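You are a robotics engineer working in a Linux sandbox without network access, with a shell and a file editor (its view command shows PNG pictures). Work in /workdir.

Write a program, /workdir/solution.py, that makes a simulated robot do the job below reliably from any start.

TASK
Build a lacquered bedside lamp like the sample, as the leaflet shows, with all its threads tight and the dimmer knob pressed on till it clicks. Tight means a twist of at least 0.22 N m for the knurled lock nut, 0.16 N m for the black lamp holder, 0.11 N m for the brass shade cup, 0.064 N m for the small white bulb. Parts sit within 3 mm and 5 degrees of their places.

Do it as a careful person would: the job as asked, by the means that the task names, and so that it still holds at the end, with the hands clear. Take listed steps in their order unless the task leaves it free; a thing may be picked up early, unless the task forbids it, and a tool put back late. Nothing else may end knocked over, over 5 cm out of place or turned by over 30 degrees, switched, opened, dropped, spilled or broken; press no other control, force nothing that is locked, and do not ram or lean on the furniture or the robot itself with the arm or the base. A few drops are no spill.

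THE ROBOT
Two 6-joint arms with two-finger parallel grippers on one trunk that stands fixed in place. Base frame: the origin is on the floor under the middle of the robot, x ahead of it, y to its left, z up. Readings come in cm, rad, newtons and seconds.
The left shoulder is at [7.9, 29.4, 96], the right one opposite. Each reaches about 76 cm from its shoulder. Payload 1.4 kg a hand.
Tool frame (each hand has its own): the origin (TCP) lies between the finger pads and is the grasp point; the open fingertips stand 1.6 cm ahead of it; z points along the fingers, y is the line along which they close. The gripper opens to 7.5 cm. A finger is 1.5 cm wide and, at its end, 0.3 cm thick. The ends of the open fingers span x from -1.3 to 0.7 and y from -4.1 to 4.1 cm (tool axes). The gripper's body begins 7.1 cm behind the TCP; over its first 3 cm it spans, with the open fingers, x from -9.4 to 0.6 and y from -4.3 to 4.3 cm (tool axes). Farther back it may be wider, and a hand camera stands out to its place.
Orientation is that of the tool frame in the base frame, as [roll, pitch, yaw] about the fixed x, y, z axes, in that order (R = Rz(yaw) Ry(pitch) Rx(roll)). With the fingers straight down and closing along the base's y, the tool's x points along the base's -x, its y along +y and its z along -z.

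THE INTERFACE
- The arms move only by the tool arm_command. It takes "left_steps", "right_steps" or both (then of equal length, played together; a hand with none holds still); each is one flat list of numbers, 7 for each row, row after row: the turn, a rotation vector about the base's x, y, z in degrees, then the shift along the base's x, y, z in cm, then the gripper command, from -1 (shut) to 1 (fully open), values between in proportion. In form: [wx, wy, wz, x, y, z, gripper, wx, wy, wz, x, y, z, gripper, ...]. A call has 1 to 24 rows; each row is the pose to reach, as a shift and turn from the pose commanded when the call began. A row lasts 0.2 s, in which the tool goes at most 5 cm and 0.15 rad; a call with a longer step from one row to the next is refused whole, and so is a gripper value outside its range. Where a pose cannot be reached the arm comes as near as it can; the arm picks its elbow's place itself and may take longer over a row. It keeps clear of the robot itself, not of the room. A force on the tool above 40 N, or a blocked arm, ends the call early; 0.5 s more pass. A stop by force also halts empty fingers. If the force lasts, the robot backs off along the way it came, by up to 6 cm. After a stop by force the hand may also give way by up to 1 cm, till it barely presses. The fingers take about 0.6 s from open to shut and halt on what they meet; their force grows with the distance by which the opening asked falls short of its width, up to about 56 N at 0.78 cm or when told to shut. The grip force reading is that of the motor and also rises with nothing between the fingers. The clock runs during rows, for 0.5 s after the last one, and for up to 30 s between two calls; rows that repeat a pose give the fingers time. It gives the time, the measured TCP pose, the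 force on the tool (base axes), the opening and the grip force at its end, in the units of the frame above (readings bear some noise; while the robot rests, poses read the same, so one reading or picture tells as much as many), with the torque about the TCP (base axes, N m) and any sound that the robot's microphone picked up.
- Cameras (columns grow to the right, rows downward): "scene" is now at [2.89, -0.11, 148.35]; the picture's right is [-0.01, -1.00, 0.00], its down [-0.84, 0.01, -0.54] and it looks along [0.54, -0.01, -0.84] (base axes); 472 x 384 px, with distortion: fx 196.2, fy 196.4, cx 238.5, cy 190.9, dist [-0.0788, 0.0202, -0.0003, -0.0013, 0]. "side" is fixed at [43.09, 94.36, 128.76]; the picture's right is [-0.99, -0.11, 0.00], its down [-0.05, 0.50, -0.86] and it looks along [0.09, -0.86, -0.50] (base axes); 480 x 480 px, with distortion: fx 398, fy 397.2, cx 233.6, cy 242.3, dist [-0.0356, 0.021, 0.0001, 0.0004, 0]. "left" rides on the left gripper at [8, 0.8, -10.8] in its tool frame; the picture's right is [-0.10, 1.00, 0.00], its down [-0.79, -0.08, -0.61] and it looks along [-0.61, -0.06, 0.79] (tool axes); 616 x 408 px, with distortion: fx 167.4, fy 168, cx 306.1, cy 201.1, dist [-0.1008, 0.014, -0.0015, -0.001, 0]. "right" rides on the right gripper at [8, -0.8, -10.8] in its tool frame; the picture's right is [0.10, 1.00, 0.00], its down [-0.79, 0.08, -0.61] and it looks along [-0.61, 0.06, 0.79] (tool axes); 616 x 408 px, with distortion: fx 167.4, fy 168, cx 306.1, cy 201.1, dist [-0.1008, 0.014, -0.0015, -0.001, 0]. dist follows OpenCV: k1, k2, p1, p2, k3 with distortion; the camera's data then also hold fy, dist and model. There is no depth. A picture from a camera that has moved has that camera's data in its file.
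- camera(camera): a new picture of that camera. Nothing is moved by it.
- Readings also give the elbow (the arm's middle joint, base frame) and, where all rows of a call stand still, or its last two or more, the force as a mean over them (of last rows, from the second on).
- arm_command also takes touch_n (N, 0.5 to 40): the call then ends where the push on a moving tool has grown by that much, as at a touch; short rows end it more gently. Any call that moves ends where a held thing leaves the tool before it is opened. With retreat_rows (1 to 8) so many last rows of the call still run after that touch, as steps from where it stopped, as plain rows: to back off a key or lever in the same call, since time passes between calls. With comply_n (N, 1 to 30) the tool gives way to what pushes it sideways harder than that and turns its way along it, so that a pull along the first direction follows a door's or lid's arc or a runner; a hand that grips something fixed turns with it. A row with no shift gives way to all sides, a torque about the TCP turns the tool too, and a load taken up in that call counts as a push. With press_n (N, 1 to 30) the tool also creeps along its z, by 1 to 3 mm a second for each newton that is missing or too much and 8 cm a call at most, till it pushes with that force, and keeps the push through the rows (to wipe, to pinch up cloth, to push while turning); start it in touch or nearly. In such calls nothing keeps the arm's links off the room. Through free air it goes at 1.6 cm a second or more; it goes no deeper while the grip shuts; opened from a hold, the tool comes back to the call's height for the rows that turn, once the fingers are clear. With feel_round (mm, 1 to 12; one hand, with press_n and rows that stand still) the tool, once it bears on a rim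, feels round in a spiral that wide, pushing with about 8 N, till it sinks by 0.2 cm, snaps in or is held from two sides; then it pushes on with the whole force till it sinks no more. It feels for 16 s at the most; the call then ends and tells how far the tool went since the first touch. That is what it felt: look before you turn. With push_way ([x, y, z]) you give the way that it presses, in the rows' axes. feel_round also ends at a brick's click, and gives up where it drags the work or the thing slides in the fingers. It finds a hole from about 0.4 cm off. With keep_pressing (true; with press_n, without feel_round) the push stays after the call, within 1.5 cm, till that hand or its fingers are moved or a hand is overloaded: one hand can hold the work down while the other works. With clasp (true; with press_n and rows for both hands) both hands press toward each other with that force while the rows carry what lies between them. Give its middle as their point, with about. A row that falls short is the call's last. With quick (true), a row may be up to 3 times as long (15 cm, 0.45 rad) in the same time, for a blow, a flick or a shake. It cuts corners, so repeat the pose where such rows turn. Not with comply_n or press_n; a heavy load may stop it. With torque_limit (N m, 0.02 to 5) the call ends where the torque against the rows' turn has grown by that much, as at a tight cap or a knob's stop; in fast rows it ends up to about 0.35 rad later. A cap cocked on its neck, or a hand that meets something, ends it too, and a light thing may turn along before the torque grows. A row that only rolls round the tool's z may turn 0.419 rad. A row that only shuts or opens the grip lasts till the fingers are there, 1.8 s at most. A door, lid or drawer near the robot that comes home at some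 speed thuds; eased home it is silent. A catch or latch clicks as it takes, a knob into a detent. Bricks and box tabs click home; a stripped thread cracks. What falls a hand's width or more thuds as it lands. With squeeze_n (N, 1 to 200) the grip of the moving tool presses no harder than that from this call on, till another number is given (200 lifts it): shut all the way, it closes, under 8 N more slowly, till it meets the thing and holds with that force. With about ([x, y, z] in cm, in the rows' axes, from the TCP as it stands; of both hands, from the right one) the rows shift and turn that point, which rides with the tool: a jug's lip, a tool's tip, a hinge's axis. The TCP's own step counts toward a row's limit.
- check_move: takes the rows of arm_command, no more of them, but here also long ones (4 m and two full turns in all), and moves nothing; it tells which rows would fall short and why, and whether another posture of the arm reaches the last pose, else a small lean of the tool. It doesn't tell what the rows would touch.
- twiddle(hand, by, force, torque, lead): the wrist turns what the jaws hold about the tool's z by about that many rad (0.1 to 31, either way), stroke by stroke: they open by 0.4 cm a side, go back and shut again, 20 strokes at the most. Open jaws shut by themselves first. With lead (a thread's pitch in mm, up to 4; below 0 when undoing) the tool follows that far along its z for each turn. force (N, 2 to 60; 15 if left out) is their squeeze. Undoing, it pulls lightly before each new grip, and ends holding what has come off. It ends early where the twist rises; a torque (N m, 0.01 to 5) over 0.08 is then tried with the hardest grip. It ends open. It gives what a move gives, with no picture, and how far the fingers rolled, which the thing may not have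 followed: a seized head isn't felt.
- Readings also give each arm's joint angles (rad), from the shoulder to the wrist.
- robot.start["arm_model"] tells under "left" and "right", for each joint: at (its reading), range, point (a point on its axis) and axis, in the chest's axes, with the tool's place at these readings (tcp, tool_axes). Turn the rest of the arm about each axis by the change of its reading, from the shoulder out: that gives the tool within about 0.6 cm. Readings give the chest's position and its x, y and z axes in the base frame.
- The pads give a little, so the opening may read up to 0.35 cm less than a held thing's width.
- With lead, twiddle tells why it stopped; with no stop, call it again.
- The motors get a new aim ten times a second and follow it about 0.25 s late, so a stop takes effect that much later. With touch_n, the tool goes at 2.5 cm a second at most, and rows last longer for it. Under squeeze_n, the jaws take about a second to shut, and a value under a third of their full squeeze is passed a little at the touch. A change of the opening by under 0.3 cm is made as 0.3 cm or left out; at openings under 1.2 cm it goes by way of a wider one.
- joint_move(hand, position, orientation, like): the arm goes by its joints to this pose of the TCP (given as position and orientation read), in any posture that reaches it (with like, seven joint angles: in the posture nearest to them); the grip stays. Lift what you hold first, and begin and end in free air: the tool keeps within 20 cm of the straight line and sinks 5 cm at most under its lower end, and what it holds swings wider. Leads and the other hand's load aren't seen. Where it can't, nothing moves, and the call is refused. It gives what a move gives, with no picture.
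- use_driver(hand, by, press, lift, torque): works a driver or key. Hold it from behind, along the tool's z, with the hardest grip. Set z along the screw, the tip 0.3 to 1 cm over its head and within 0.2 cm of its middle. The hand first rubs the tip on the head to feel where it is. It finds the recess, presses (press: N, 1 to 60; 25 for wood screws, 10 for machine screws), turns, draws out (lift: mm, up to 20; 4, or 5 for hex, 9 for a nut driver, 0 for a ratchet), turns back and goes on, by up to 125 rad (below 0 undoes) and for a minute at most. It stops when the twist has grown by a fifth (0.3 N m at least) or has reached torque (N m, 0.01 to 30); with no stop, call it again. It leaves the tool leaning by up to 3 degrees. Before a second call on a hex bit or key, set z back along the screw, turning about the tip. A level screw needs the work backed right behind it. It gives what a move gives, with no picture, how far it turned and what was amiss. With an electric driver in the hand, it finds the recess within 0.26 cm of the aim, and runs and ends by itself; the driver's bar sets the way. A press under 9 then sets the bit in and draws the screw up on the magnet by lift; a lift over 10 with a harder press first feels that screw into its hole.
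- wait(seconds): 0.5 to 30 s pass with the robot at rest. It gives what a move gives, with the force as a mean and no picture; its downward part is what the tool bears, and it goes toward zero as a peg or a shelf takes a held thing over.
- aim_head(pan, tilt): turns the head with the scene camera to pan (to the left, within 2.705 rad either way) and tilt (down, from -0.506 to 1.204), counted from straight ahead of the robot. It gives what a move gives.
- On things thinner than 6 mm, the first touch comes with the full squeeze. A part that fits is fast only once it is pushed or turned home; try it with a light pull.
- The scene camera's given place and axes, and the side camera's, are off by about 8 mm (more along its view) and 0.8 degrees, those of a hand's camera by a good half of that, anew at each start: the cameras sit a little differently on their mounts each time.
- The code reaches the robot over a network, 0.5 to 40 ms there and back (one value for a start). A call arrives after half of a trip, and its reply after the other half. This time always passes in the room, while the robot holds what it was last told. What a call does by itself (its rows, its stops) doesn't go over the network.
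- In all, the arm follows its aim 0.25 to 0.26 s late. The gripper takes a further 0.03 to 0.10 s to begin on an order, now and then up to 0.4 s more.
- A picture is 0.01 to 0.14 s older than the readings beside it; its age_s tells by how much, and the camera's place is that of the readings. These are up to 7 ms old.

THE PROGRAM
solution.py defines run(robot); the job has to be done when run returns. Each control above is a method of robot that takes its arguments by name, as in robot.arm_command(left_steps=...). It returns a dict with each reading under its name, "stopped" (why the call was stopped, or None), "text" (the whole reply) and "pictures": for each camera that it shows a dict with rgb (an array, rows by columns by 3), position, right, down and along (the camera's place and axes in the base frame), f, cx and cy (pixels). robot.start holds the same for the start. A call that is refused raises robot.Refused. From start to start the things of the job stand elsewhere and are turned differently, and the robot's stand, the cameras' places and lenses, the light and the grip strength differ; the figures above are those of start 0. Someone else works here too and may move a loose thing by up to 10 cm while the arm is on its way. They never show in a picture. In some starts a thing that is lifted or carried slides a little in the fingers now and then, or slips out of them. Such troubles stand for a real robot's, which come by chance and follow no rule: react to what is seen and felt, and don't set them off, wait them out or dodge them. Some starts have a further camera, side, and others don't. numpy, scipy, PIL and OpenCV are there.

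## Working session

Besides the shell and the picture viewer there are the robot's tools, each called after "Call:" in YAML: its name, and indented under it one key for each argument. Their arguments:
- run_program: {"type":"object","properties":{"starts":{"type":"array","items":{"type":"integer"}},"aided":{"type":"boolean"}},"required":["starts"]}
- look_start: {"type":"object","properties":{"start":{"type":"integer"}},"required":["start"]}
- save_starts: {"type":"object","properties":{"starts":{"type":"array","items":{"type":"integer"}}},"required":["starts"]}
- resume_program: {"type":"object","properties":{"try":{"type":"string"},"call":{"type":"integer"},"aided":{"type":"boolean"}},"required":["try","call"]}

Start 0 reads:
t: 0.0
left_position: [34.61, 19.4, 96.41]
left_orientation: [3.134, 0.009, 3.135]
left_force: [-1.0, 0.2, 0.0]
left_wrist_torque: [0.01, -0.01, -0.03]
left_width: 7.5
left_gripper_force: 0.0
left_joint angles: [0.316, 0.281, 0.0, 1.566, 1.29, 1.58, 0.309]
left_elbow: [14.79, 27.1, 121.4]
right_position: [27.64, -43.63, 96.1]
right_orientation: [-3.14, -0.017, 3.135]
right_force: [0.4, 0.1, -1.0]
right_wrist_torque: [0.03, 0.03, -0.04]
right_width: 7.5
right_gripper_force: 0.1
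right_joint angles: [-0.478, 0.101, 0.0, 1.799, 1.257, 1.58, -0.471]
right_elbow: [10.08, -32.11, 122.3]
chest position: [0.0, 0.02, 96.01]
chest axes: [[1.0, 0.0, 0.0], [0.0, 1.0, 0.0], [0.0, 0.0, 1.0]]
head pan, tilt: [-0.014, 1.005]
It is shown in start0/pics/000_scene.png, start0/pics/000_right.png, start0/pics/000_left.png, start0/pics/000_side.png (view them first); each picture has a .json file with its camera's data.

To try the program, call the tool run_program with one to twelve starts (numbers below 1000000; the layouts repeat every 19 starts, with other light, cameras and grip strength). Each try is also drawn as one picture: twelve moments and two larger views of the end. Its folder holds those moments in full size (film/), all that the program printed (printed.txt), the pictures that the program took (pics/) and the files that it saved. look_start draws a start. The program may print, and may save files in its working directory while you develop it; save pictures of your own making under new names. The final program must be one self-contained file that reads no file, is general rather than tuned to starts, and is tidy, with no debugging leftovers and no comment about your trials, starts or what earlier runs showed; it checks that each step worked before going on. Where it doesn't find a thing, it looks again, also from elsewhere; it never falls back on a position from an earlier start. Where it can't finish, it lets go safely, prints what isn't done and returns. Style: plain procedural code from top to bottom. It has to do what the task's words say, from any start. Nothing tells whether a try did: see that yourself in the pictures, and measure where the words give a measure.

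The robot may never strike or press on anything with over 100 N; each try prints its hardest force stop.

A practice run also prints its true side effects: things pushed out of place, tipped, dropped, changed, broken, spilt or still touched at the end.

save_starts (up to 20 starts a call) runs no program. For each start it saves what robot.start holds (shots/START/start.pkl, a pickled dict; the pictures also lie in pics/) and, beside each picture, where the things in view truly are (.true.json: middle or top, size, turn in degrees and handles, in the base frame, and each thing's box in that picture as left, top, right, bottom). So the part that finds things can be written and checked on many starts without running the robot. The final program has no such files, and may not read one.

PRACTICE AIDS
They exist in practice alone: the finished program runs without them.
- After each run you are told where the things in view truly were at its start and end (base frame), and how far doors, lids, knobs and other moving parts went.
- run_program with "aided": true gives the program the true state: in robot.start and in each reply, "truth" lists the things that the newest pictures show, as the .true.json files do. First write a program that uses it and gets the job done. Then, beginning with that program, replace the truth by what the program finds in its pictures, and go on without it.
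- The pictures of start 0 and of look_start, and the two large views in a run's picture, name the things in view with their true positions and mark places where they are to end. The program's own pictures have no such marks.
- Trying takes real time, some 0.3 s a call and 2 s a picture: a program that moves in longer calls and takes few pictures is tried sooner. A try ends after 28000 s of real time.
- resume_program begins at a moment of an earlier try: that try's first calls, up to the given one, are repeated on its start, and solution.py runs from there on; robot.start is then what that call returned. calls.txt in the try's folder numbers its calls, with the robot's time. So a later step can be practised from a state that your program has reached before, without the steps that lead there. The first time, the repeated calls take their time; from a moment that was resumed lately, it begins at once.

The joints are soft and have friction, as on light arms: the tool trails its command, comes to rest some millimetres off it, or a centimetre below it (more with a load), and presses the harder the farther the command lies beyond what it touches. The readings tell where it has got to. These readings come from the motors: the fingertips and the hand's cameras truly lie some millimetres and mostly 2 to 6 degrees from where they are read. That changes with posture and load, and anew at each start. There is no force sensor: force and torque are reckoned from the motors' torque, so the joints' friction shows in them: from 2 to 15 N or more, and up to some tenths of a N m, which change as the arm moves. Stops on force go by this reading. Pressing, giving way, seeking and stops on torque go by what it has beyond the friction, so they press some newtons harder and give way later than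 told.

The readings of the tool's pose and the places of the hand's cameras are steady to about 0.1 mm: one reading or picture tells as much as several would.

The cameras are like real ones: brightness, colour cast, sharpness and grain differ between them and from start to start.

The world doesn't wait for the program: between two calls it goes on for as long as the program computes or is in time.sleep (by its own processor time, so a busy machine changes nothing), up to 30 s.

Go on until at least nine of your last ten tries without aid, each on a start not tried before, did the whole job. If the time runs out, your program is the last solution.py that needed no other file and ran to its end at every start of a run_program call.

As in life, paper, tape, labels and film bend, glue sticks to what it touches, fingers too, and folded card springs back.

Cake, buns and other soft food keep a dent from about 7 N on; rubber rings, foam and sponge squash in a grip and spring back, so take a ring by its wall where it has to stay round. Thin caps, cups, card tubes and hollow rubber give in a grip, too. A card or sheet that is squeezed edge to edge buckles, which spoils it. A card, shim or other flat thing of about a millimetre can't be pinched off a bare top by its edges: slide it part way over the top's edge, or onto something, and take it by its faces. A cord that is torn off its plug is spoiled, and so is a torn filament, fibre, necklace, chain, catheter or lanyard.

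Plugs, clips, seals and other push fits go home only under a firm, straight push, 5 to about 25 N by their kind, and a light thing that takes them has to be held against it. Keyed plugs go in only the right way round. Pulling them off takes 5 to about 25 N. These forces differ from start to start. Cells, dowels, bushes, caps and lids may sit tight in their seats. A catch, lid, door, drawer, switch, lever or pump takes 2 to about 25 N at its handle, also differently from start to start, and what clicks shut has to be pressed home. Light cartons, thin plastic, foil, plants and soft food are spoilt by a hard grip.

```bash
cd /workdir; ls -laR . | head -50; cat start0/pics/*.json; nproc; free -g; python3 --version
```

```text
.:
total 16
drwxr-xr-x  4 agent agent 4096 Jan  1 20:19 .
drwxr-xr-x 22 root  root  4096 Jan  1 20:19 ..
drwxr-xr-x  2 agent agent 4096 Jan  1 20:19 pics
drwxr-xr-x  3 agent agent 4096 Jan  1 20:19 start0

./pics:
total 8
drwxr-xr-x 2 agent agent 4096 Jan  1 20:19 .
drwxr-xr-x 4 agent agent 4096 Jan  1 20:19 ..

./start0:
total 12
drwxr-xr-x 3 agent agent 4096 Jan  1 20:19 .
drwxr-xr-x 4 agent agent 4096 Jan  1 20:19 ..
drwxr-xr-x 2 agent agent 4096 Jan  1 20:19 pics

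./start0/pics:
total 1332
drwxr-xr-x 2 agent agent   4096 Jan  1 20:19 .
drwxr-xr-x 3 agent agent   4096 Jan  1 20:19 ..
-rw-r--r-- 1 agent agent    275 Jan  1  1970 000_left.json
-rw-r--r-- 1 agent agent 321182 Jan  1  1970 000_left.png
-rw-r--r-- 1 agent agent    274 Jan  1  1970 000_right.json
-rw-r--r-- 1 agent agent 396709 Jan  1  1970 000_right.png
-rw-r--r-- 1 agent agent    276 Jan  1  1970 000_scene.json
-rw-r--r-- 1 agent agent 260909 Jan  1  1970 000_scene.png
-rw-r--r-- 1 agent agent    274 Jan  1  1970 000_side.json
-rw-r--r-- 1 agent agent 353022 Jan  1  1970 000_side.png
{"position": [26.51, 20.18, 107.17], "right": [0.1057, 0.9943, 0.0063], "down": [0.7804, -0.0868, 0.6192], "along": [0.6162, -0.0606, -0.7852], "f": 167.4, "cx": 306.1, "cy": 201.1, "fy": 168.0, "dist": [-0.1008, 0.014, -0.0015, -0.001, 0], "model": "radial", "age_s": 0.027}{"position": [19.87, -44.34, 107.05], "right": [-0.0893, 0.996, -0.0005], "down": [0.7985, 0.0719, 0.5977], "along": [0.5954, 0.053, -0.8017], "f": 167.4, "cx": 306.1, "cy": 201.1, "fy": 168.0, "dist": [-0.1008, 0.014, -0.0015, -0.001, 0], "model": "radial", "age_s": 0.021}{"position": [2.89, -0.11, 148.35], "right": [-0.0141, -0.9999, 0.0], "down": [-0.8444, 0.0119, -0.5355], "along": [0.5354, -0.0076, -0.8445], "f": 196.2, "cx": 238.5, "cy": 190.9, "fy": 196.4, "dist": [-0.0788, 0.0202, -0.0003, -0.0013, 0], "model": "radial", "age_s": 0.046}{"position": [43.09, 94.36, 128.76], "right": [-0.9945, -0.1051, 0.0], "down": [-0.0529, 0.5009, -0.8639], "along": [0.0908, -0.8591, -0.5036], "f": 398.0, "cx": 233.6, "cy": 242.3, "fy": 397.2, "dist": [-0.0356, 0.021, 0.0001, 0.0004, 0], "model": "radial", "age_s": 0.068}2
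               total        used        free      shared  buff/cache   available
Mem:               3           0           3           0           0           3
Swap:              0           0           0
Python 3.13.15
```

View /workdir/start0/pics/000_scene.png

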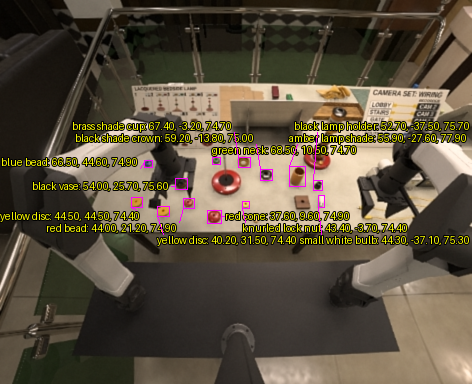

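View /workdir/start0/pics/000_right.png

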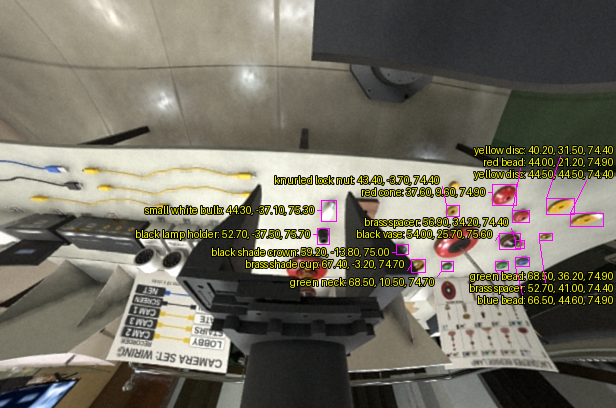

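View /workdir/start0/pics/000_left.png

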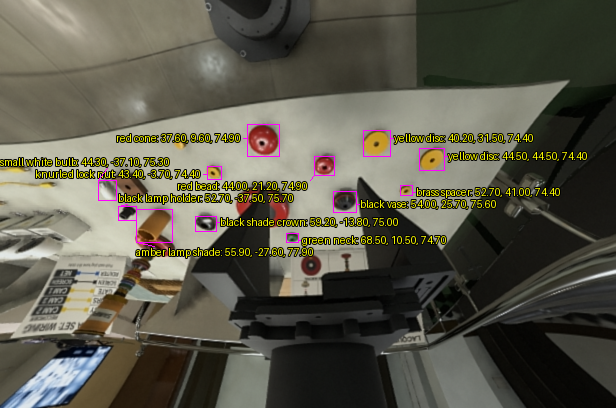

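View /workdir/start0/pics/000_side.png

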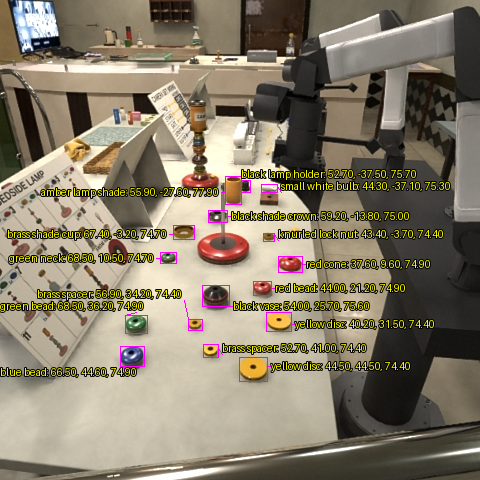

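Call:
save_starts:
  starts: [0,1,2,3,4,5,6,7,8,9,10,11,12,13,14,15,16,17,18]

```text
shots/0: start.pkl, pics/000_scene.true.json, pics/000_right.true.json, pics/000_left.true.json, pics/000_side.true.json
shots/1: start.pkl, pics/000_scene.true.json, pics/000_right.true.json, pics/000_left.true.json, pics/000_side.true.json
shots/2: start.pkl, pics/000_scene.true.json, pics/000_right.true.json, pics/000_left.true.json, pics/000_side.true.json
shots/3: start.pkl, pics/000_scene.true.json, pics/000_right.true.json, pics/000_left.true.json, pics/000_side.true.json
shots/4: start.pkl, pics/000_scene.true.json, pics/000_right.true.json, pics/000_left.true.json, pics/000_side.true.json
shots/5: start.pkl, pics/000_scene.true.json, pics/000_right.true.json, pics/000_left.true.json, pics/000_side.true.json
shots/6: start.pkl, pics/000_scene.true.json, pics/000_right.true.json, pics/000_left.true.json, pics/000_side.true.json
shots/7: start.pkl, pics/000_scene.true.json, pics/000_right.true.json, pics/000_left.true.json, pics/000_side.true.json
shots/8: start.pkl, pics/000_scene.true.json, pics/000_right.true.json, pics/000_left.true.json, pics/000_side.true.json
shots/9: start.pkl, pics/000_scene.true.json, pics/000_right.true.json, pics/000_left.true.json, pics/000_side.true.json
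shots/10: start.pkl, pics/000_scene.true.json, pics/000_right.true.json, pics/000_left.true.json, pics/000_side.true.json
shots/11: start.pkl, pics/000_scene.true.json, pics/000_right.true.json, pics/000_left.true.json, pics/000_side.true.json
shots/12: start.pkl, pics/000_scene.true.json, pics/000_right.true.json, pics/000_left.true.json, pics/000_side.true.json
shots/13: start.pkl, pics/000_scene.true.json, pics/000_right.true.json, pics/000_left.true.json, pics/000_side.true.json
shots/14: start.pkl, pics/000_scene.true.json, pics/000_right.true.json, pics/000_left.true.json, pics/000_side.true.json
shots/15: start.pkl, pics/000_scene.true.json, pics/000_right.true.json, pics/000_left.true.json, pics/000_side.true.json
shots/16: start.pkl, pics/000_scene.true.json, pics/000_right.true.json, pics/000_left.true.json, pics/000_side.true.json
shots/17: start.pkl, pics/000_scene.true.json, pics/000_right.true.json, pics/000_left.true.json, pics/000_side.true.json
shots/18: start.pkl, pics/000_scene.true.json, pics/000_right.true.json, pics/000_left.true.json, pics/000_side.true.json
```

```bash
cd /workdir; ls -R shots/0; cat shots/0/pics/000_scene.true.json; echo; python3 -c "
import pickle
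d=pickle.load(open('shots/0/start.pkl','rb'))
for k,v in d.items():
    if k=='pictures':
        for c,p in v.items():
            print(c,{a:(b if a!='rgb' else b.shape) for a,b in p.items()})
    else: print(k,v)
"; pip list 2>/dev/null
```

```text
shots/0:
pics
start.pkl

shots/0/pics:
000_left.json
000_left.png
000_left.true.json
000_right.json
000_right.png
000_right.true.json
000_scene.json
000_scene.png
000_scene.true.json
000_side.json
000_side.png
000_side.true.json
{"time_s": 0.0, "things": [{"name": "red cone", "centre": [37.6, 9.6, 74.9], "size": [5.8, 5.5, 1.8], "yaw": 43.0, "tilt": 0, "foot_top_z": [74.0, 75.8], "box": [207, 210, 221, 223]}, {"name": "yellow disc", "centre": [44.5, 44.5, 74.4], "size": [4.9, 4.7, 0.9], "yaw": -46.0, "tilt": 0, "foot_top_z": [74.0, 74.9], "box": [131, 197, 142, 207]}, {"name": "green bead", "centre": [68.5, 36.2, 74.9], "size": [4.2, 4.0, 1.8], "yaw": -47.0, "tilt": 0, "foot_top_z": [74.0, 75.8]}, {"name": "brass spacer", "centre": [56.9, 34.2, 74.4], "size": [2.6, 2.5, 0.8], "yaw": 66.0, "tilt": 0, "foot_top_z": [74.0, 74.8]}, {"name": "black vase", "centre": [54.0, 25.7, 75.6], "size": [5.6, 5.3, 3.2], "yaw": -28.0, "tilt": 0, "foot_top_z": [74.0, 77.2], "box": [175, 178, 187, 189]}, {"name": "brass spacer", "centre": [52.7, 41.0, 74.4], "size": [2.6, 2.5, 0.8], "yaw": 56.0, "tilt": 0, "foot_top_z": [74.0, 74.8]}, {"name": "red bead", "centre": [44.0, 21.2, 74.9], "size": [4.2, 4.0, 1.8], "yaw": -10.0, "tilt": 0, "foot_top_z": [74.0, 75.8], "box": [183, 198, 194, 208]}, {"name": "yellow disc", "centre": [40.2, 31.5, 74.4], "size": [4.9, 4.7, 0.9], "yaw": -21.0, "tilt": 0, "foot_top_z": [74.0, 74.9], "box": [157, 206, 169, 216]}, {"name": "blue bead", "centre": [66.5, 44.6, 74.9], "size": [4.2, 4.0, 1.8], "yaw": -105.0, "tilt":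 0, "foot_top_z": [74.0, 75.8], "box": [144, 160, 152, 167]}, {"name": "green neck", "centre": [68.5, 10.5, 74.7], "size": [3.8, 3.6, 1.4], "yaw": 16.0, "tilt": 0, "foot_top_z": [74.0, 75.4], "box": [212, 157, 220, 164]}, {"name": "amber lamp shade", "centre": [55.9, -27.6, 77.9], "size": [5.2, 4.9, 7.8], "yaw": -107.0, "tilt": 0, "foot_top_z": [74.0, 81.8], "box": [289, 166, 305, 186]}, {"name": "black shade crown", "centre": [59.2, -13.8, 75.0], "size": [5.8, 5.5, 2.1], "yaw": 63.0, "tilt": 0, "foot_top_z": [74.0, 76.1], "box": [260, 169, 272, 180]}, {"name": "knurled lock nut", "centre": [43.4, -3.7, 74.4], "size": [3.0, 2.9, 0.9], "yaw": 81.0, "tilt": 0, "foot_top_z": [74.0, 74.9], "box": [242, 201, 249, 208]}, {"name": "black lamp holder", "centre": [52.7, -37.5, 75.7], "size": [3.2, 3.0, 3.4], "yaw": 28.0, "tilt": 0, "foot_top_z": [74.0, 77.4], "box": [313, 180, 322, 190]}, {"name": "brass shade cup", "centre": [67.4, -3.2, 74.7], "size": [5.9, 5.6, 1.4], "yaw": -7.0, "tilt": 0, "foot_top_z": [74.0, 75.4], "box": [238, 157, 250, 167]}, {"name": "small white bulb", "centre": [44.3, -37.1, 75.3], "size": [2.7, 2.7, 5.6], "yaw": -118.0, "tilt": 88, "foot_top_z": [73.7, 76.9], "box": [318, 195, 324, 207]}]}
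stopped None
text t: 0.0
left_position: [34.61, 19.4, 96.41]
left_orientation: [3.134, 0.009, 3.135]
left_force: [-1.0, 0.2, 0.0]
left_wrist_torque: [0.01, -0.01, -0.03]
left_width: 7.5
left_gripper_force: 0.0
left_joint angles: [0.316, 0.281, 0.0, 1.566, 1.29, 1.58, 0.309]
left_elbow: [14.79, 27.1, 121.4]
right_position: [27.64, -43.63, 96.1]
right_orientation: [-3.14, -0.017, 3.135]
right_force: [0.4, 0.1, -1.0]
right_wrist_torque: [0.03, 0.03, -0.04]
right_width: 7.5
right_gripper_force: 0.1
right_joint angles: [-0.478, 0.101, 0.0, 1.799, 1.257, 1.58, -0.471]
right_elbow: [10.08, -32.11, 122.3]
chest position: [0.0, 0.02, 96.01]
chest axes: [[1.0, 0.0, 0.0], [0.0, 1.0, 0.0], [0.0, 0.0, 1.0]]
head pan, tilt: [-0.014, 1.005]
t 0.0
left_position [34.61, 19.4, 96.41]
left_orientation [3.134, 0.009, 3.135]
left_force [-1.0, 0.2, 0.0]
left_wrist_torque [0.01, -0.01, -0.03]
left_width 7.5
left_gripper_force 0.0
left_joint angles [0.316, 0.281, 0.0, 1.566, 1.29, 1.58, 0.309]
left_elbow [14.79, 27.1, 121.4]
right_position [27.64, -43.63, 96.1]
right_orientation [-3.14, -0.017, 3.135]
right_force [0.4, 0.1, -1.0]
right_wrist_torque [0.03, 0.03, -0.04]
right_width 7.5
right_gripper_force 0.1
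right_joint angles [-0.478, 0.101, 0.0, 1.799, 1.257, 1.58, -0.471]
right_elbow [10.08, -32.11, 122.3]
chest position [0.0, 0.02, 96.01]
chest axes [[1.0, 0.0, 0.0], [0.0, 1.0, 0.0], [0.0, 0.0, 1.0]]
head pan, tilt [-0.014, 1.005]
scene {'position': array([ 2.8900e+00, -1.1000e-01,  1.4835e+02]), 'right': array([-0.0141, -0.9999,  0.    ]), 'down': array([-0.8444,  0.0119, -0.5355]), 'along': array([ 0.5354, -0.0076, -0.8445]), 'f': 196.2, 'cx': 238.5, 'cy': 190.9, 'fy': 196.4, 'dist': array([-0.0788,  0.0202, -0.0003, -0.0013,  0.    ]), 'model': 'radial', 'age_s': 0.046, 'rgb': (384, 472, 3)}
right {'position': array([ 19.87, -44.34, 107.05]), 'right': array([-8.93e-02,  9.96e-01, -5.00e-04]), 'down': array([0.7985, 0.0719, 0.5977]), 'along': array([ 0.5954,  0.053 , -0.8017]), 'f': 167.4, 'cx': 306.1, 'cy': 201.1, 'fy': 168.0, 'dist': array([-0.1008,  0.014 , -0.0015, -0.001 ,  0.    ]), 'model': 'radial', 'age_s': 0.021, 'rgb': (408, 616, 3)}
left {'position': array([ 26.51,  20.18, 107.17]), 'right': array([0.1057, 0.9943, 0.0063]), 'down': array([ 0.7804, -0.0868,  0.6192]), 'along': array([ 0.6162, -0.0606, -0.7852]), 'f': 167.4, 'cx': 306.1, 'cy': 201.1, 'fy': 168.0, 'dist': array([-0.1008,  0.014 , -0.0015, -0.001 ,  0.    ]), 'model': 'radial', 'age_s': 0.027, 'rgb': (408, 616, 3)}
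side {'position': array([ 43.09,  94.36, 128.76]), 'right': array([-0.9945, -0.1051,  0.    ]), 'down': array([-0.0529,  0.5009, -0.8639]), 'along': array([ 0.0908, -0.8591, -0.5036]), 'f': 398.0, 'cx': 233.6, 'cy': 242.3, 'fy': 397.2, 'dist': array([-0.0356,  0.021 ,  0.0001,  0.0004,  0.    ]), 'model': 'radial', 'age_s': 0.068, 'rgb': (480, 480, 3)}
arm_model {'left': {'at': [0.31643, 0.28065, 0.0, 1.56521, 1.2891, 1.57987, 0.30875], 'range': [[-2.58309, 3.01942], [-1.53589, 2.05949], [0.0, 0.0], [0.03491, 3.05433], [-1.53589, 1.53589], [0.03491, 3.10669], [-2.05949, 2.05949]], 'point': [[6.0, 30.0, -4.09], [7.9, 29.38, 0.0], [7.9, 29.38, 0.0], [14.85, 27.1, 25.37], [38.8, 19.26, 24.49], [42.61, 18.01, 17.12], [38.89, 19.27, 13.56]], 'axis': [[0.0, 0.0, -1.0], [0.3112, 0.9504, 0.0], [0.0, 0.0, 0.0], [0.3112, 0.9504, 0.0], [0.3112, 0.9504, 0.0], [0.9503, -0.3112, 0.0067], [-0.0092, -0.0065, 0.9999]], 'slides': [False, False, False, False, False, False, False], 'tcp': [34.61, 19.38, 0.42], 'tool_axes': [[-0.9999, 0.0076, -0.0091], [0.0076, 1.0, 0.0065], [0.0092, 0.0065, -0.9999]]}, 'right': {'at': [-0.47805, 0.10036, 0.0, 1.79961, 1.25734, 1.58005, -0.47054], 'range': [[-2.58309, 3.01942], [-1.53589, 2.05949], [0.0, 0.0], [0.03491, 3.05433], [-1.53589, 1.53589], [0.03491, 3.10669], [-2.05949, 2.05949]], 'point': [[6.0, -30.0, -4.09], [7.78, -30.92, 0.0], [7.78, -30.92, 0.0], [10.13, -32.14, 26.27], [32.43, -43.69, 24.02], [35.84, -45.46, 16.56], [32.27, -43.65, 13.1]], 'axis': [[0.0, 0.0, 1.0], [0.4601, 0.8879, 0.0], [0.0, 0.0, 0.0], [0.4601, 0.8879, 0.0], [0.4601, 0.8879, 0.0], [-0.8878, 0.46, 0.0157], [-0.0182, -0.0009, -0.9998]], 'slides': [False, False, False, False, False, False, False], 'tcp': [27.63, -43.63, 0.08], 'tool_axes': [[-0.9998, 0.0075, 0.0182], [0.0075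, 1.0, -0.0011], [-0.0182, -0.0009, -0.9998]]}}
```

```bash
cd /workdir; mkdir -p v; python3 -c "
import numpy, scipy, cv2, PIL; print(numpy.__version__, scipy.__version__, cv2.__version__, PIL.__version__)
import importlib
for m in ['torch','sklearn','matplotlib','numba','mujoco','skimage','jax','tensorflow']:
    try: importlib.import_module(m); print(m,'yes')
    except Exception as e: print(m,'no')
from PIL import Image
for c in ['scene','side','left','right']:
    im=Image.open(f'shots/0/pics/000_{c}.png'); im.resize((im.width*3,im.height*3),Image.LANCZOS).save(f'v/{c}.png')
"; which gcc g++ cc clang; lscpu | head -30
```

```text
2.3.5 1.16.1 4.12.0 12.3.0
torch no
sklearn no
matplotlib no
numba no
mujoco yes
skimage no
jax no
tensorflow nowhich: no gcc in (/usr/local/sbin:/usr/local/bin:/usr/sbin:/usr/bin:/sbin:/bin)
which: no g++ in (/usr/local/sbin:/usr/local/bin:/usr/sbin:/usr/bin:/sbin:/bin)
which: no cc in (/usr/local/sbin:/usr/local/bin:/usr/sbin:/usr/bin:/sbin:/bin)
which: no clang in (/usr/local/sbin:/usr/local/bin:/usr/sbin:/usr/bin:/sbin:/bin)
bash: lscpu: command not found
```

View /workdir/v/scene.png

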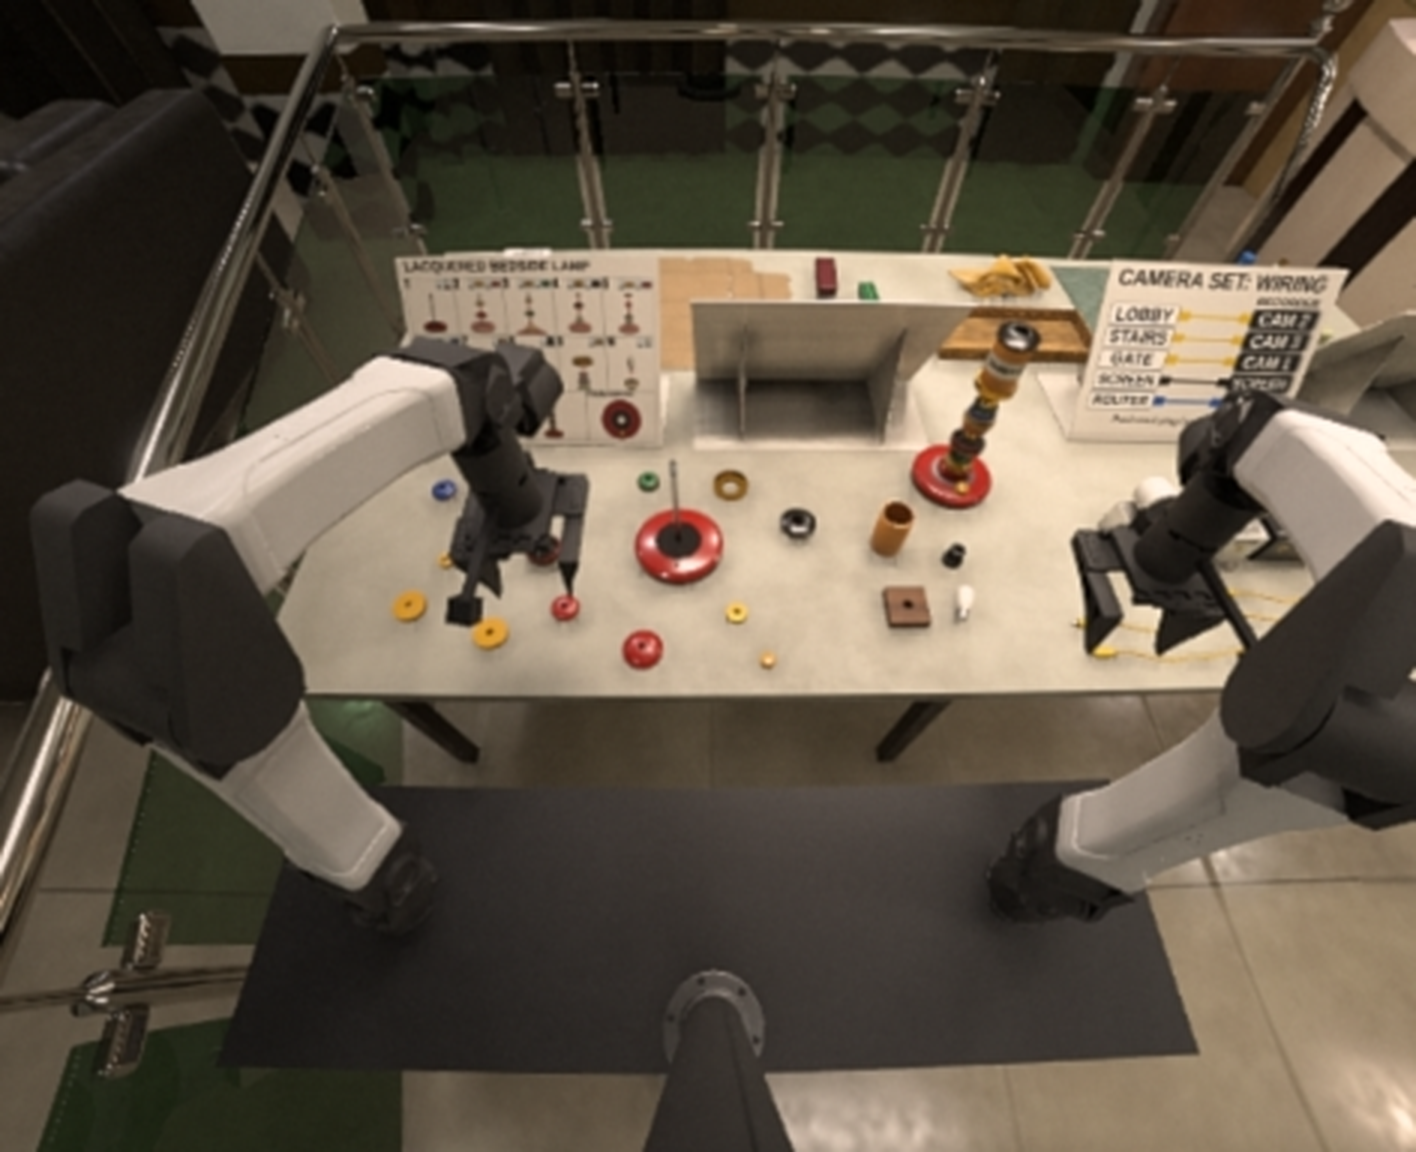

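View /workdir/v/side.png

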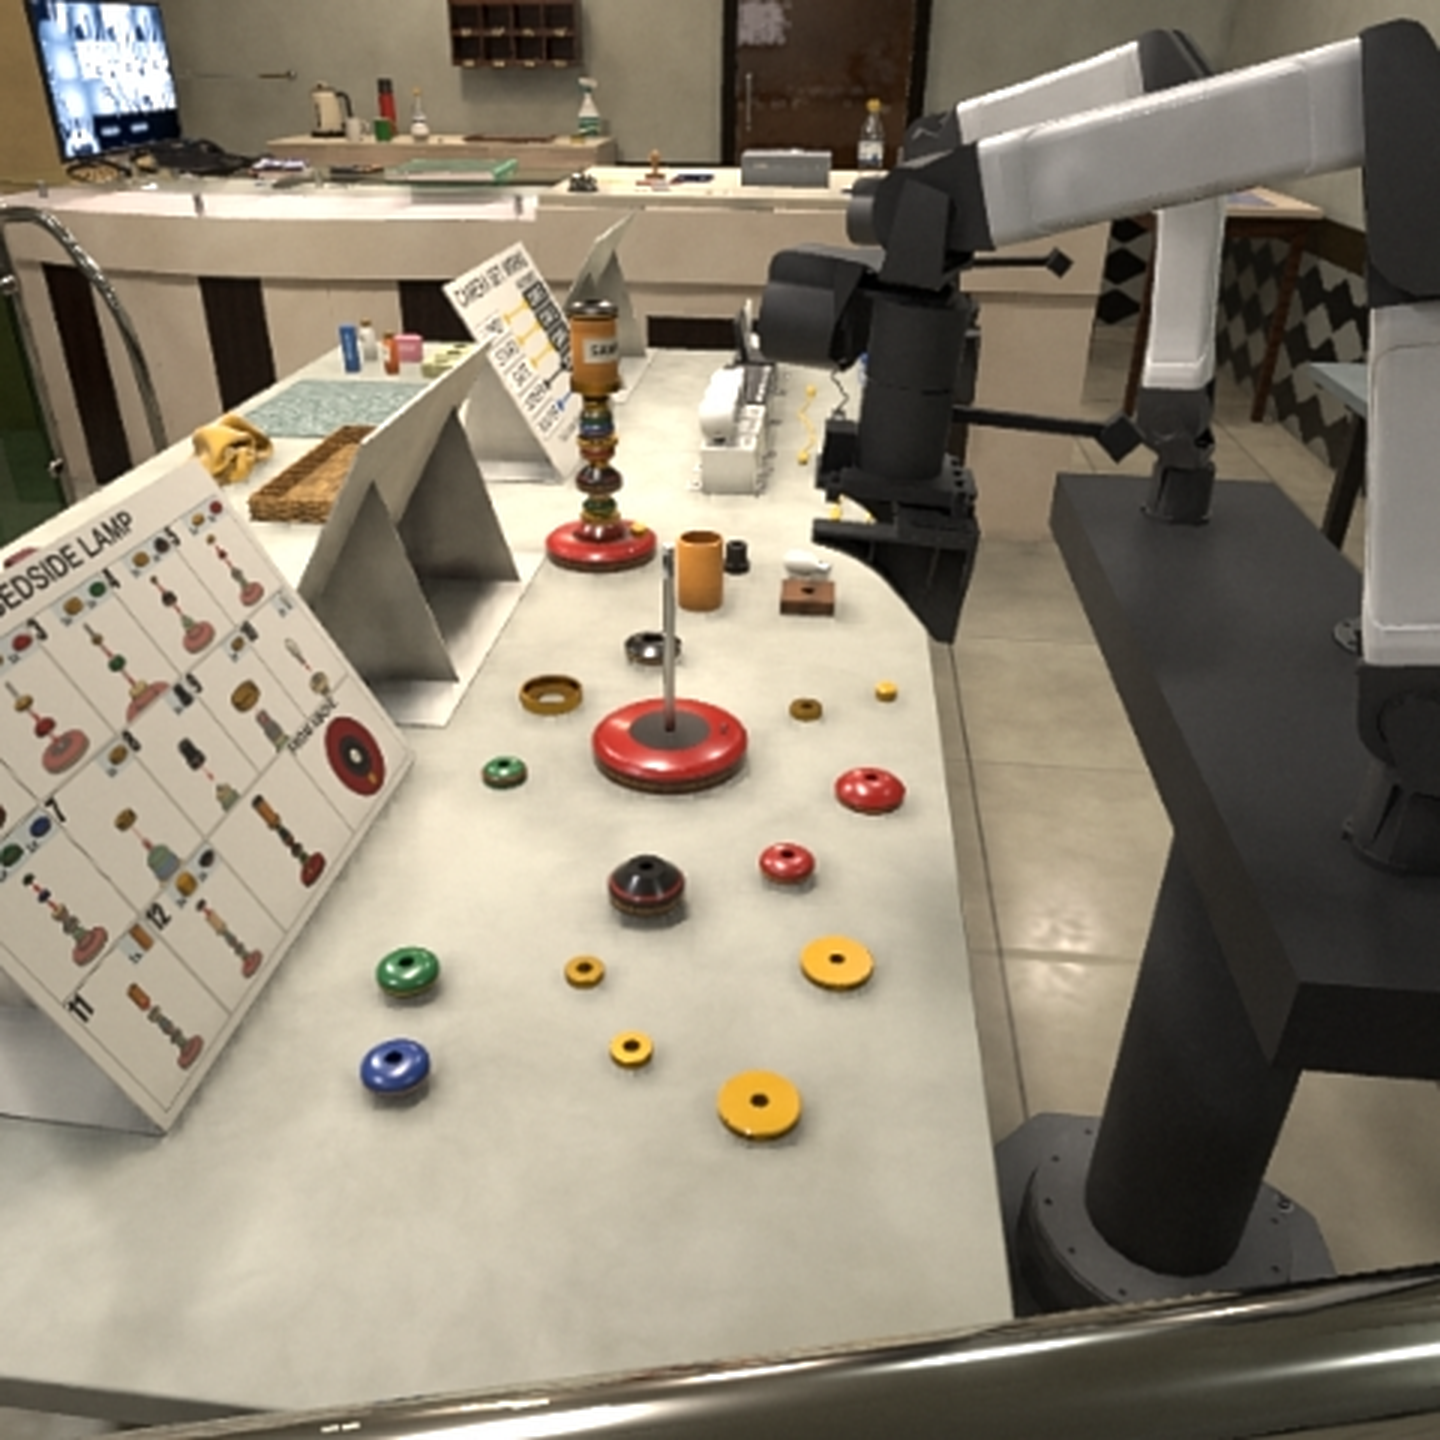

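```bash
cd /workdir; python3 -c "
from PIL import Image
import os
for g in range(0,19,4):
    W=Image.new('RGB',(1700,1100))
    for i in range(g,min(g+4,19)):
        im=Image.open(f'shots/{i}/pics/000_scene.png')
        print(i,im.size, os.path.exists(f'shots/{i}/pics/000_side.png'))
        im=im.crop((90,60,390,254)).resize((850,550),Image.LANCZOS)
        W.paste(im,(((i-g)%2)*850,((i-g)//2)*550))
    W.save(f'v/all{g}.png')
"
python3 - <<'E'
import json,glob
for s in range(19):
    th={}
    for f in glob.glob(f'/workdir/shots/{s}/pics/*.true.json'):
        for t in json.load(open(f))['things']:
            th[(t['name'],tuple(t['centre']))]=t
    print('---',s)
    for k,t in sorted(th.items()):
        print('  ',t['name'],t['centre'],t['size'],t['yaw'],t['tilt'],t['foot_top_z'], {a:b for a,b in t.items() if a not in ('name','centre','size','yaw','tilt','foot_top_z','box')})
    if s>=4: break
E
```

```text
0 (472, 384) True
1 (472, 384) True
2 (472, 384) True
3 (472, 384) True
4 (472, 384) True
5 (472, 384) True
6 (472, 384) True
7 (472, 384) True
8 (472, 384) True
9 (472, 384) True
10 (472, 384) True
11 (472, 384) True
12 (472, 384) True
13 (472, 384) True
14 (472, 384) True
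15 (472, 384) True
16 (472, 384) True
17 (472, 384) True
18 (472, 384) True
--- 0
   amber lamp shade [55.9, -27.6, 77.9] [5.2, 4.9, 7.8] -107.0 0 [74.0, 81.8] {}
   black lamp holder [52.7, -37.5, 75.7] [3.2, 3.0, 3.4] 28.0 0 [74.0, 77.4] {}
   black shade crown [59.2, -13.8, 75.0] [5.8, 5.5, 2.1] 63.0 0 [74.0, 76.1] {}
   black vase [54.0, 25.7, 75.6] [5.6, 5.3, 3.2] -28.0 0 [74.0, 77.2] {}
   blue bead [66.5, 44.6, 74.9] [4.2, 4.0, 1.8] -105.0 0 [74.0, 75.8] {}
   brass shade cup [67.4, -3.2, 74.7] [5.9, 5.6, 1.4] -7.0 0 [74.0, 75.4] {}
   brass spacer [52.7, 41.0, 74.4] [2.6, 2.5, 0.8] 56.0 0 [74.0, 74.8] {}
   brass spacer [56.9, 34.2, 74.4] [2.6, 2.5, 0.8] 66.0 0 [74.0, 74.8] {}
   green bead [68.5, 36.2, 74.9] [4.2, 4.0, 1.8] -47.0 0 [74.0, 75.8] {}
   green neck [68.5, 10.5, 74.7] [3.8, 3.6, 1.4] 16.0 0 [74.0, 75.4] {}
   knurled lock nut [43.4, -3.7, 74.4] [3.0, 2.9, 0.9] 81.0 0 [74.0, 74.9] {}
   red bead [44.0, 21.2, 74.9] [4.2, 4.0, 1.8] -10.0 0 [74.0, 75.8] {}
   red cone [37.6, 9.6, 74.9] [5.8, 5.5, 1.8] 43.0 0 [74.0, 75.8] {}
   small white bulb [44.3, -37.1, 75.3] [2.7, 2.7, 5.6] -118.0 88 [73.7, 76.9] {}
   yellow disc [40.2, 31.5, 74.4] [4.9, 4.7, 0.9] -21.0 0 [74.0, 74.9] {}
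   yellow disc [44.5, 44.5, 74.4] [4.9, 4.7, 0.9] -46.0 0 [74.0, 74.9] {}
--- 1
   amber lamp shade [46.1, -20.9, 77.9] [5.2, 4.9, 7.8] 27.0 0 [74.0, 81.8] {}
   black lamp holder [64.0, -11.3, 75.7] [3.2, 3.0, 3.4] -92.0 0 [74.0, 77.4] {}
   black shade crown [54.8, -17.2, 75.0] [5.8, 5.5, 2.1] 103.0 0 [74.0, 76.1] {}
   black vase [70.7, -0.1, 75.6] [5.6, 5.3, 3.2] -12.0 0 [74.0, 77.2] {}
   blue bead [47.9, 19.5, 74.9] [4.2, 4.0, 1.8] 123.0 0 [74.0, 75.8] {}
   brass shade cup [51.4, -47.8, 74.7] [5.9, 5.6, 1.4] 65.0 0 [74.0, 75.4] {}
   brass spacer [53.0, 47.3, 74.4] [2.6, 2.5, 0.8] -73.0 0 [74.0, 74.8] {}
   brass spacer [67.1, 20.6, 74.4] [2.6, 2.5, 0.8] 26.0 0 [74.0, 74.8] {}
   green bead [50.3, 37.8, 74.9] [4.2, 4.0, 1.8] 98.0 0 [74.0, 75.8] {}
   green neck [35.8, -18.5, 74.7] [3.8, 3.6, 1.4] -61.0 0 [74.0, 75.4] {}
   knurled lock nut [47.9, -10.7, 74.4] [3.0, 2.9, 0.9] 151.0 0 [74.0, 74.9] {}
   red bead [47.7, 11.1, 74.9] [4.2, 4.0, 1.8] 171.0 0 [74.0, 75.8] {}
   red cone [60.2, 29.3, 74.9] [5.8, 5.5, 1.8] -102.0 0 [74.0, 75.8] {}
   small white bulb [52.5, -37.0, 75.3] [2.7, 2.7, 5.6] -117.0 88 [73.4, 77.3] {}
   yellow disc [40.3, 17.1, 74.4] [4.9, 4.7, 0.9] -115.0 0 [74.0, 74.9] {}
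   yellow disc [64.3, 40.4, 74.4] [4.9, 4.7, 0.9] 124.0 0 [74.0, 74.9] {}
--- 2
   amber lamp shade [53.7, -29.9, 77.9] [5.2, 4.9, 7.8] -12.0 0 [74.0, 81.8] {}
   black lamp holder [48.6, 14.0, 75.7] [3.2, 3.0, 3.4] 2.0 0 [74.0, 77.4] {}
   black shade crown [35.7, -15.4, 75.0] [5.8, 5.5, 2.1] 176.0 0 [74.0, 76.1] {}
   black vase [45.2, 26.0, 75.6] [5.6, 5.3, 3.2] 72.0 0 [74.0, 77.2] {}
   blue bead [53.1, 24.0, 74.9] [4.2, 4.0, 1.8] 150.0 0 [74.0, 75.8] {}
   brass shade cup [51.1, -17.4, 74.7] [5.9, 5.6, 1.4] 172.0 0 [74.0, 75.4] {}
   brass spacer [41.8, 34.4, 74.4] [2.6, 2.5, 0.8] -40.0 0 [74.0, 74.8] {}
   brass spacer [61.7, 15.9, 74.4] [2.6, 2.5, 0.8] -135.0 0 [74.0, 74.8] {}
   green bead [35.6, 17.1, 74.9] [4.2, 4.0, 1.8] 88.0 0 [74.0, 75.8] {}
   green neck [45.0, -45.2, 74.7] [3.8, 3.6, 1.4] -171.0 0 [74.0, 75.4] {}
   knurled lock nut [37.8, -5.1, 74.4] [3.0, 2.9, 0.9] -130.0 0 [74.0, 74.9] {}
   red bead [61.1, 9.6, 74.9] [4.2, 4.0, 1.8] 167.0 0 [74.0, 75.8] {}
   red cone [34.8, 1.8, 74.9] [5.8, 5.5, 1.8] 88.0 0 [74.0, 75.8] {}
   small white bulb [35.9, -24.9, 75.3] [2.7, 2.7, 5.6] 99.0 88 [73.7, 76.9] {}
   yellow disc [34.5, 37.1, 74.4] [4.9, 4.7, 0.9] 24.0 0 [74.0, 74.9] {}
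   yellow disc [41.7, 45.7, 74.4] [4.9, 4.7, 0.9] -113.0 0 [74.0, 74.9] {}
--- 3
   amber lamp shade [54.8, -29.4, 77.9] [5.2, 4.9, 7.8] -79.0 0 [74.0, 81.8] {}
   black lamp holder [46.3, -33.6, 75.7] [3.2, 3.0, 3.4] 156.0 0 [74.0, 77.4] {}
   black shade crown [49.3, 12.4, 75.0] [5.8, 5.5, 2.1] -82.0 0 [74.0, 76.1] {}
   black vase [34.4, 3.5, 75.6] [5.6, 5.3, 3.2] -111.0 0 [74.0, 77.2] {}
   blue bead [34.7, 39.0, 74.9] [4.2, 4.0, 1.8] -107.0 0 [74.0, 75.8] {}
   brass shade cup [36.5, -18.5, 74.7] [5.9, 5.6, 1.4] 92.0 0 [74.0, 75.4] {}
   brass spacer [37.4, 10.9, 74.4] [2.6, 2.5, 0.8] 76.0 0 [74.0, 74.8] {}
   brass spacer [39.1, 15.6, 74.4] [2.6, 2.5, 0.8] 180.0 0 [74.0, 74.8] {}
   green bead [43.0, 30.1, 74.9] [4.2, 4.0, 1.8] 33.0 0 [74.0, 75.8] {}
   green neck [62.9, -31.3, 74.7] [3.8, 3.6, 1.4] 114.0 0 [74.0, 75.4] {}
   knurled lock nut [29.2, -20.7, 74.4] [3.0, 2.9, 0.9] -18.0 0 [74.0, 74.9] {}
   red bead [61.1, 47.6, 74.9] [4.2, 4.0, 1.8] 88.0 0 [74.0, 75.8] {}
   red cone [35.3, -9.8, 74.9] [5.8, 5.5, 1.8] 69.0 0 [74.0, 75.8] {}
   small white bulb [48.8, -11.7, 75.3] [2.7, 2.7, 5.6] -31.0 88 [73.4, 77.3] {}
   yellow disc [50.2, 38.7, 74.4] [4.9, 4.7, 0.9] 113.0 0 [74.0, 74.9] {}
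   yellow disc [51.6, 22.3, 74.4] [4.9, 4.7, 0.9] -150.0 0 [74.0, 74.9] {}
--- 4
   amber lamp shade [65.8, -23.7, 77.9] [5.2, 4.9, 7.8] 68.0 0 [74.0, 81.8] {}
   black lamp holder [68.5, -16.0, 75.7] [3.2, 3.0, 3.4] -114.0 0 [74.0, 77.4] {}
   black shade crown [39.9, -9.8, 75.0] [5.8, 5.5, 2.1] 66.0 0 [74.0, 76.1] {}
   black vase [54.8, 23.6, 75.6] [5.6, 5.3, 3.2] 36.0 0 [74.0, 77.2] {}
   blue bead [40.7, 44.1, 74.9] [4.2, 4.0, 1.8] 57.0 0 [74.0, 75.8] {}
   brass shade cup [39.8, -21.3, 74.7] [5.9, 5.6, 1.4] -115.0 0 [74.0, 75.4] {}
   brass spacer [39.0, 15.0, 74.4] [2.6, 2.5, 0.8] 155.0 0 [74.0, 74.8] {}
   brass spacer [39.8, 23.2, 74.4] [2.6, 2.5, 0.8] -20.0 0 [74.0, 74.8] {}
   green bead [47.8, 32.3, 74.9] [4.2, 4.0, 1.8] -130.0 0 [74.0, 75.8] {}
   green neck [69.4, 2.8, 74.7] [3.8, 3.6, 1.4] 43.0 0 [74.0, 75.4] {}
   knurled lock nut [56.7, -31.7, 74.4] [3.0, 2.9, 0.9] -175.0 0 [74.0, 74.9] {}
   red bead [40.7, 6.9, 74.9] [4.2, 4.0, 1.8] 60.0 0 [74.0, 75.8] {}
   red cone [56.4, 43.4, 74.9] [5.8, 5.5, 1.8] -123.0 0 [74.0, 75.8] {}
   small white bulb [49.8, -45.4, 75.3] [2.7, 2.7, 5.6] -27.0 88 [73.7, 76.9] {}
   yellow disc [38.4, 33.9, 74.4] [4.9, 4.7, 0.9] 96.0 0 [74.0, 74.9] {}
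   yellow disc [55.6, 11.8, 74.4] [4.9, 4.7, 0.9] 164.0 0 [74.0, 74.9] {}
```

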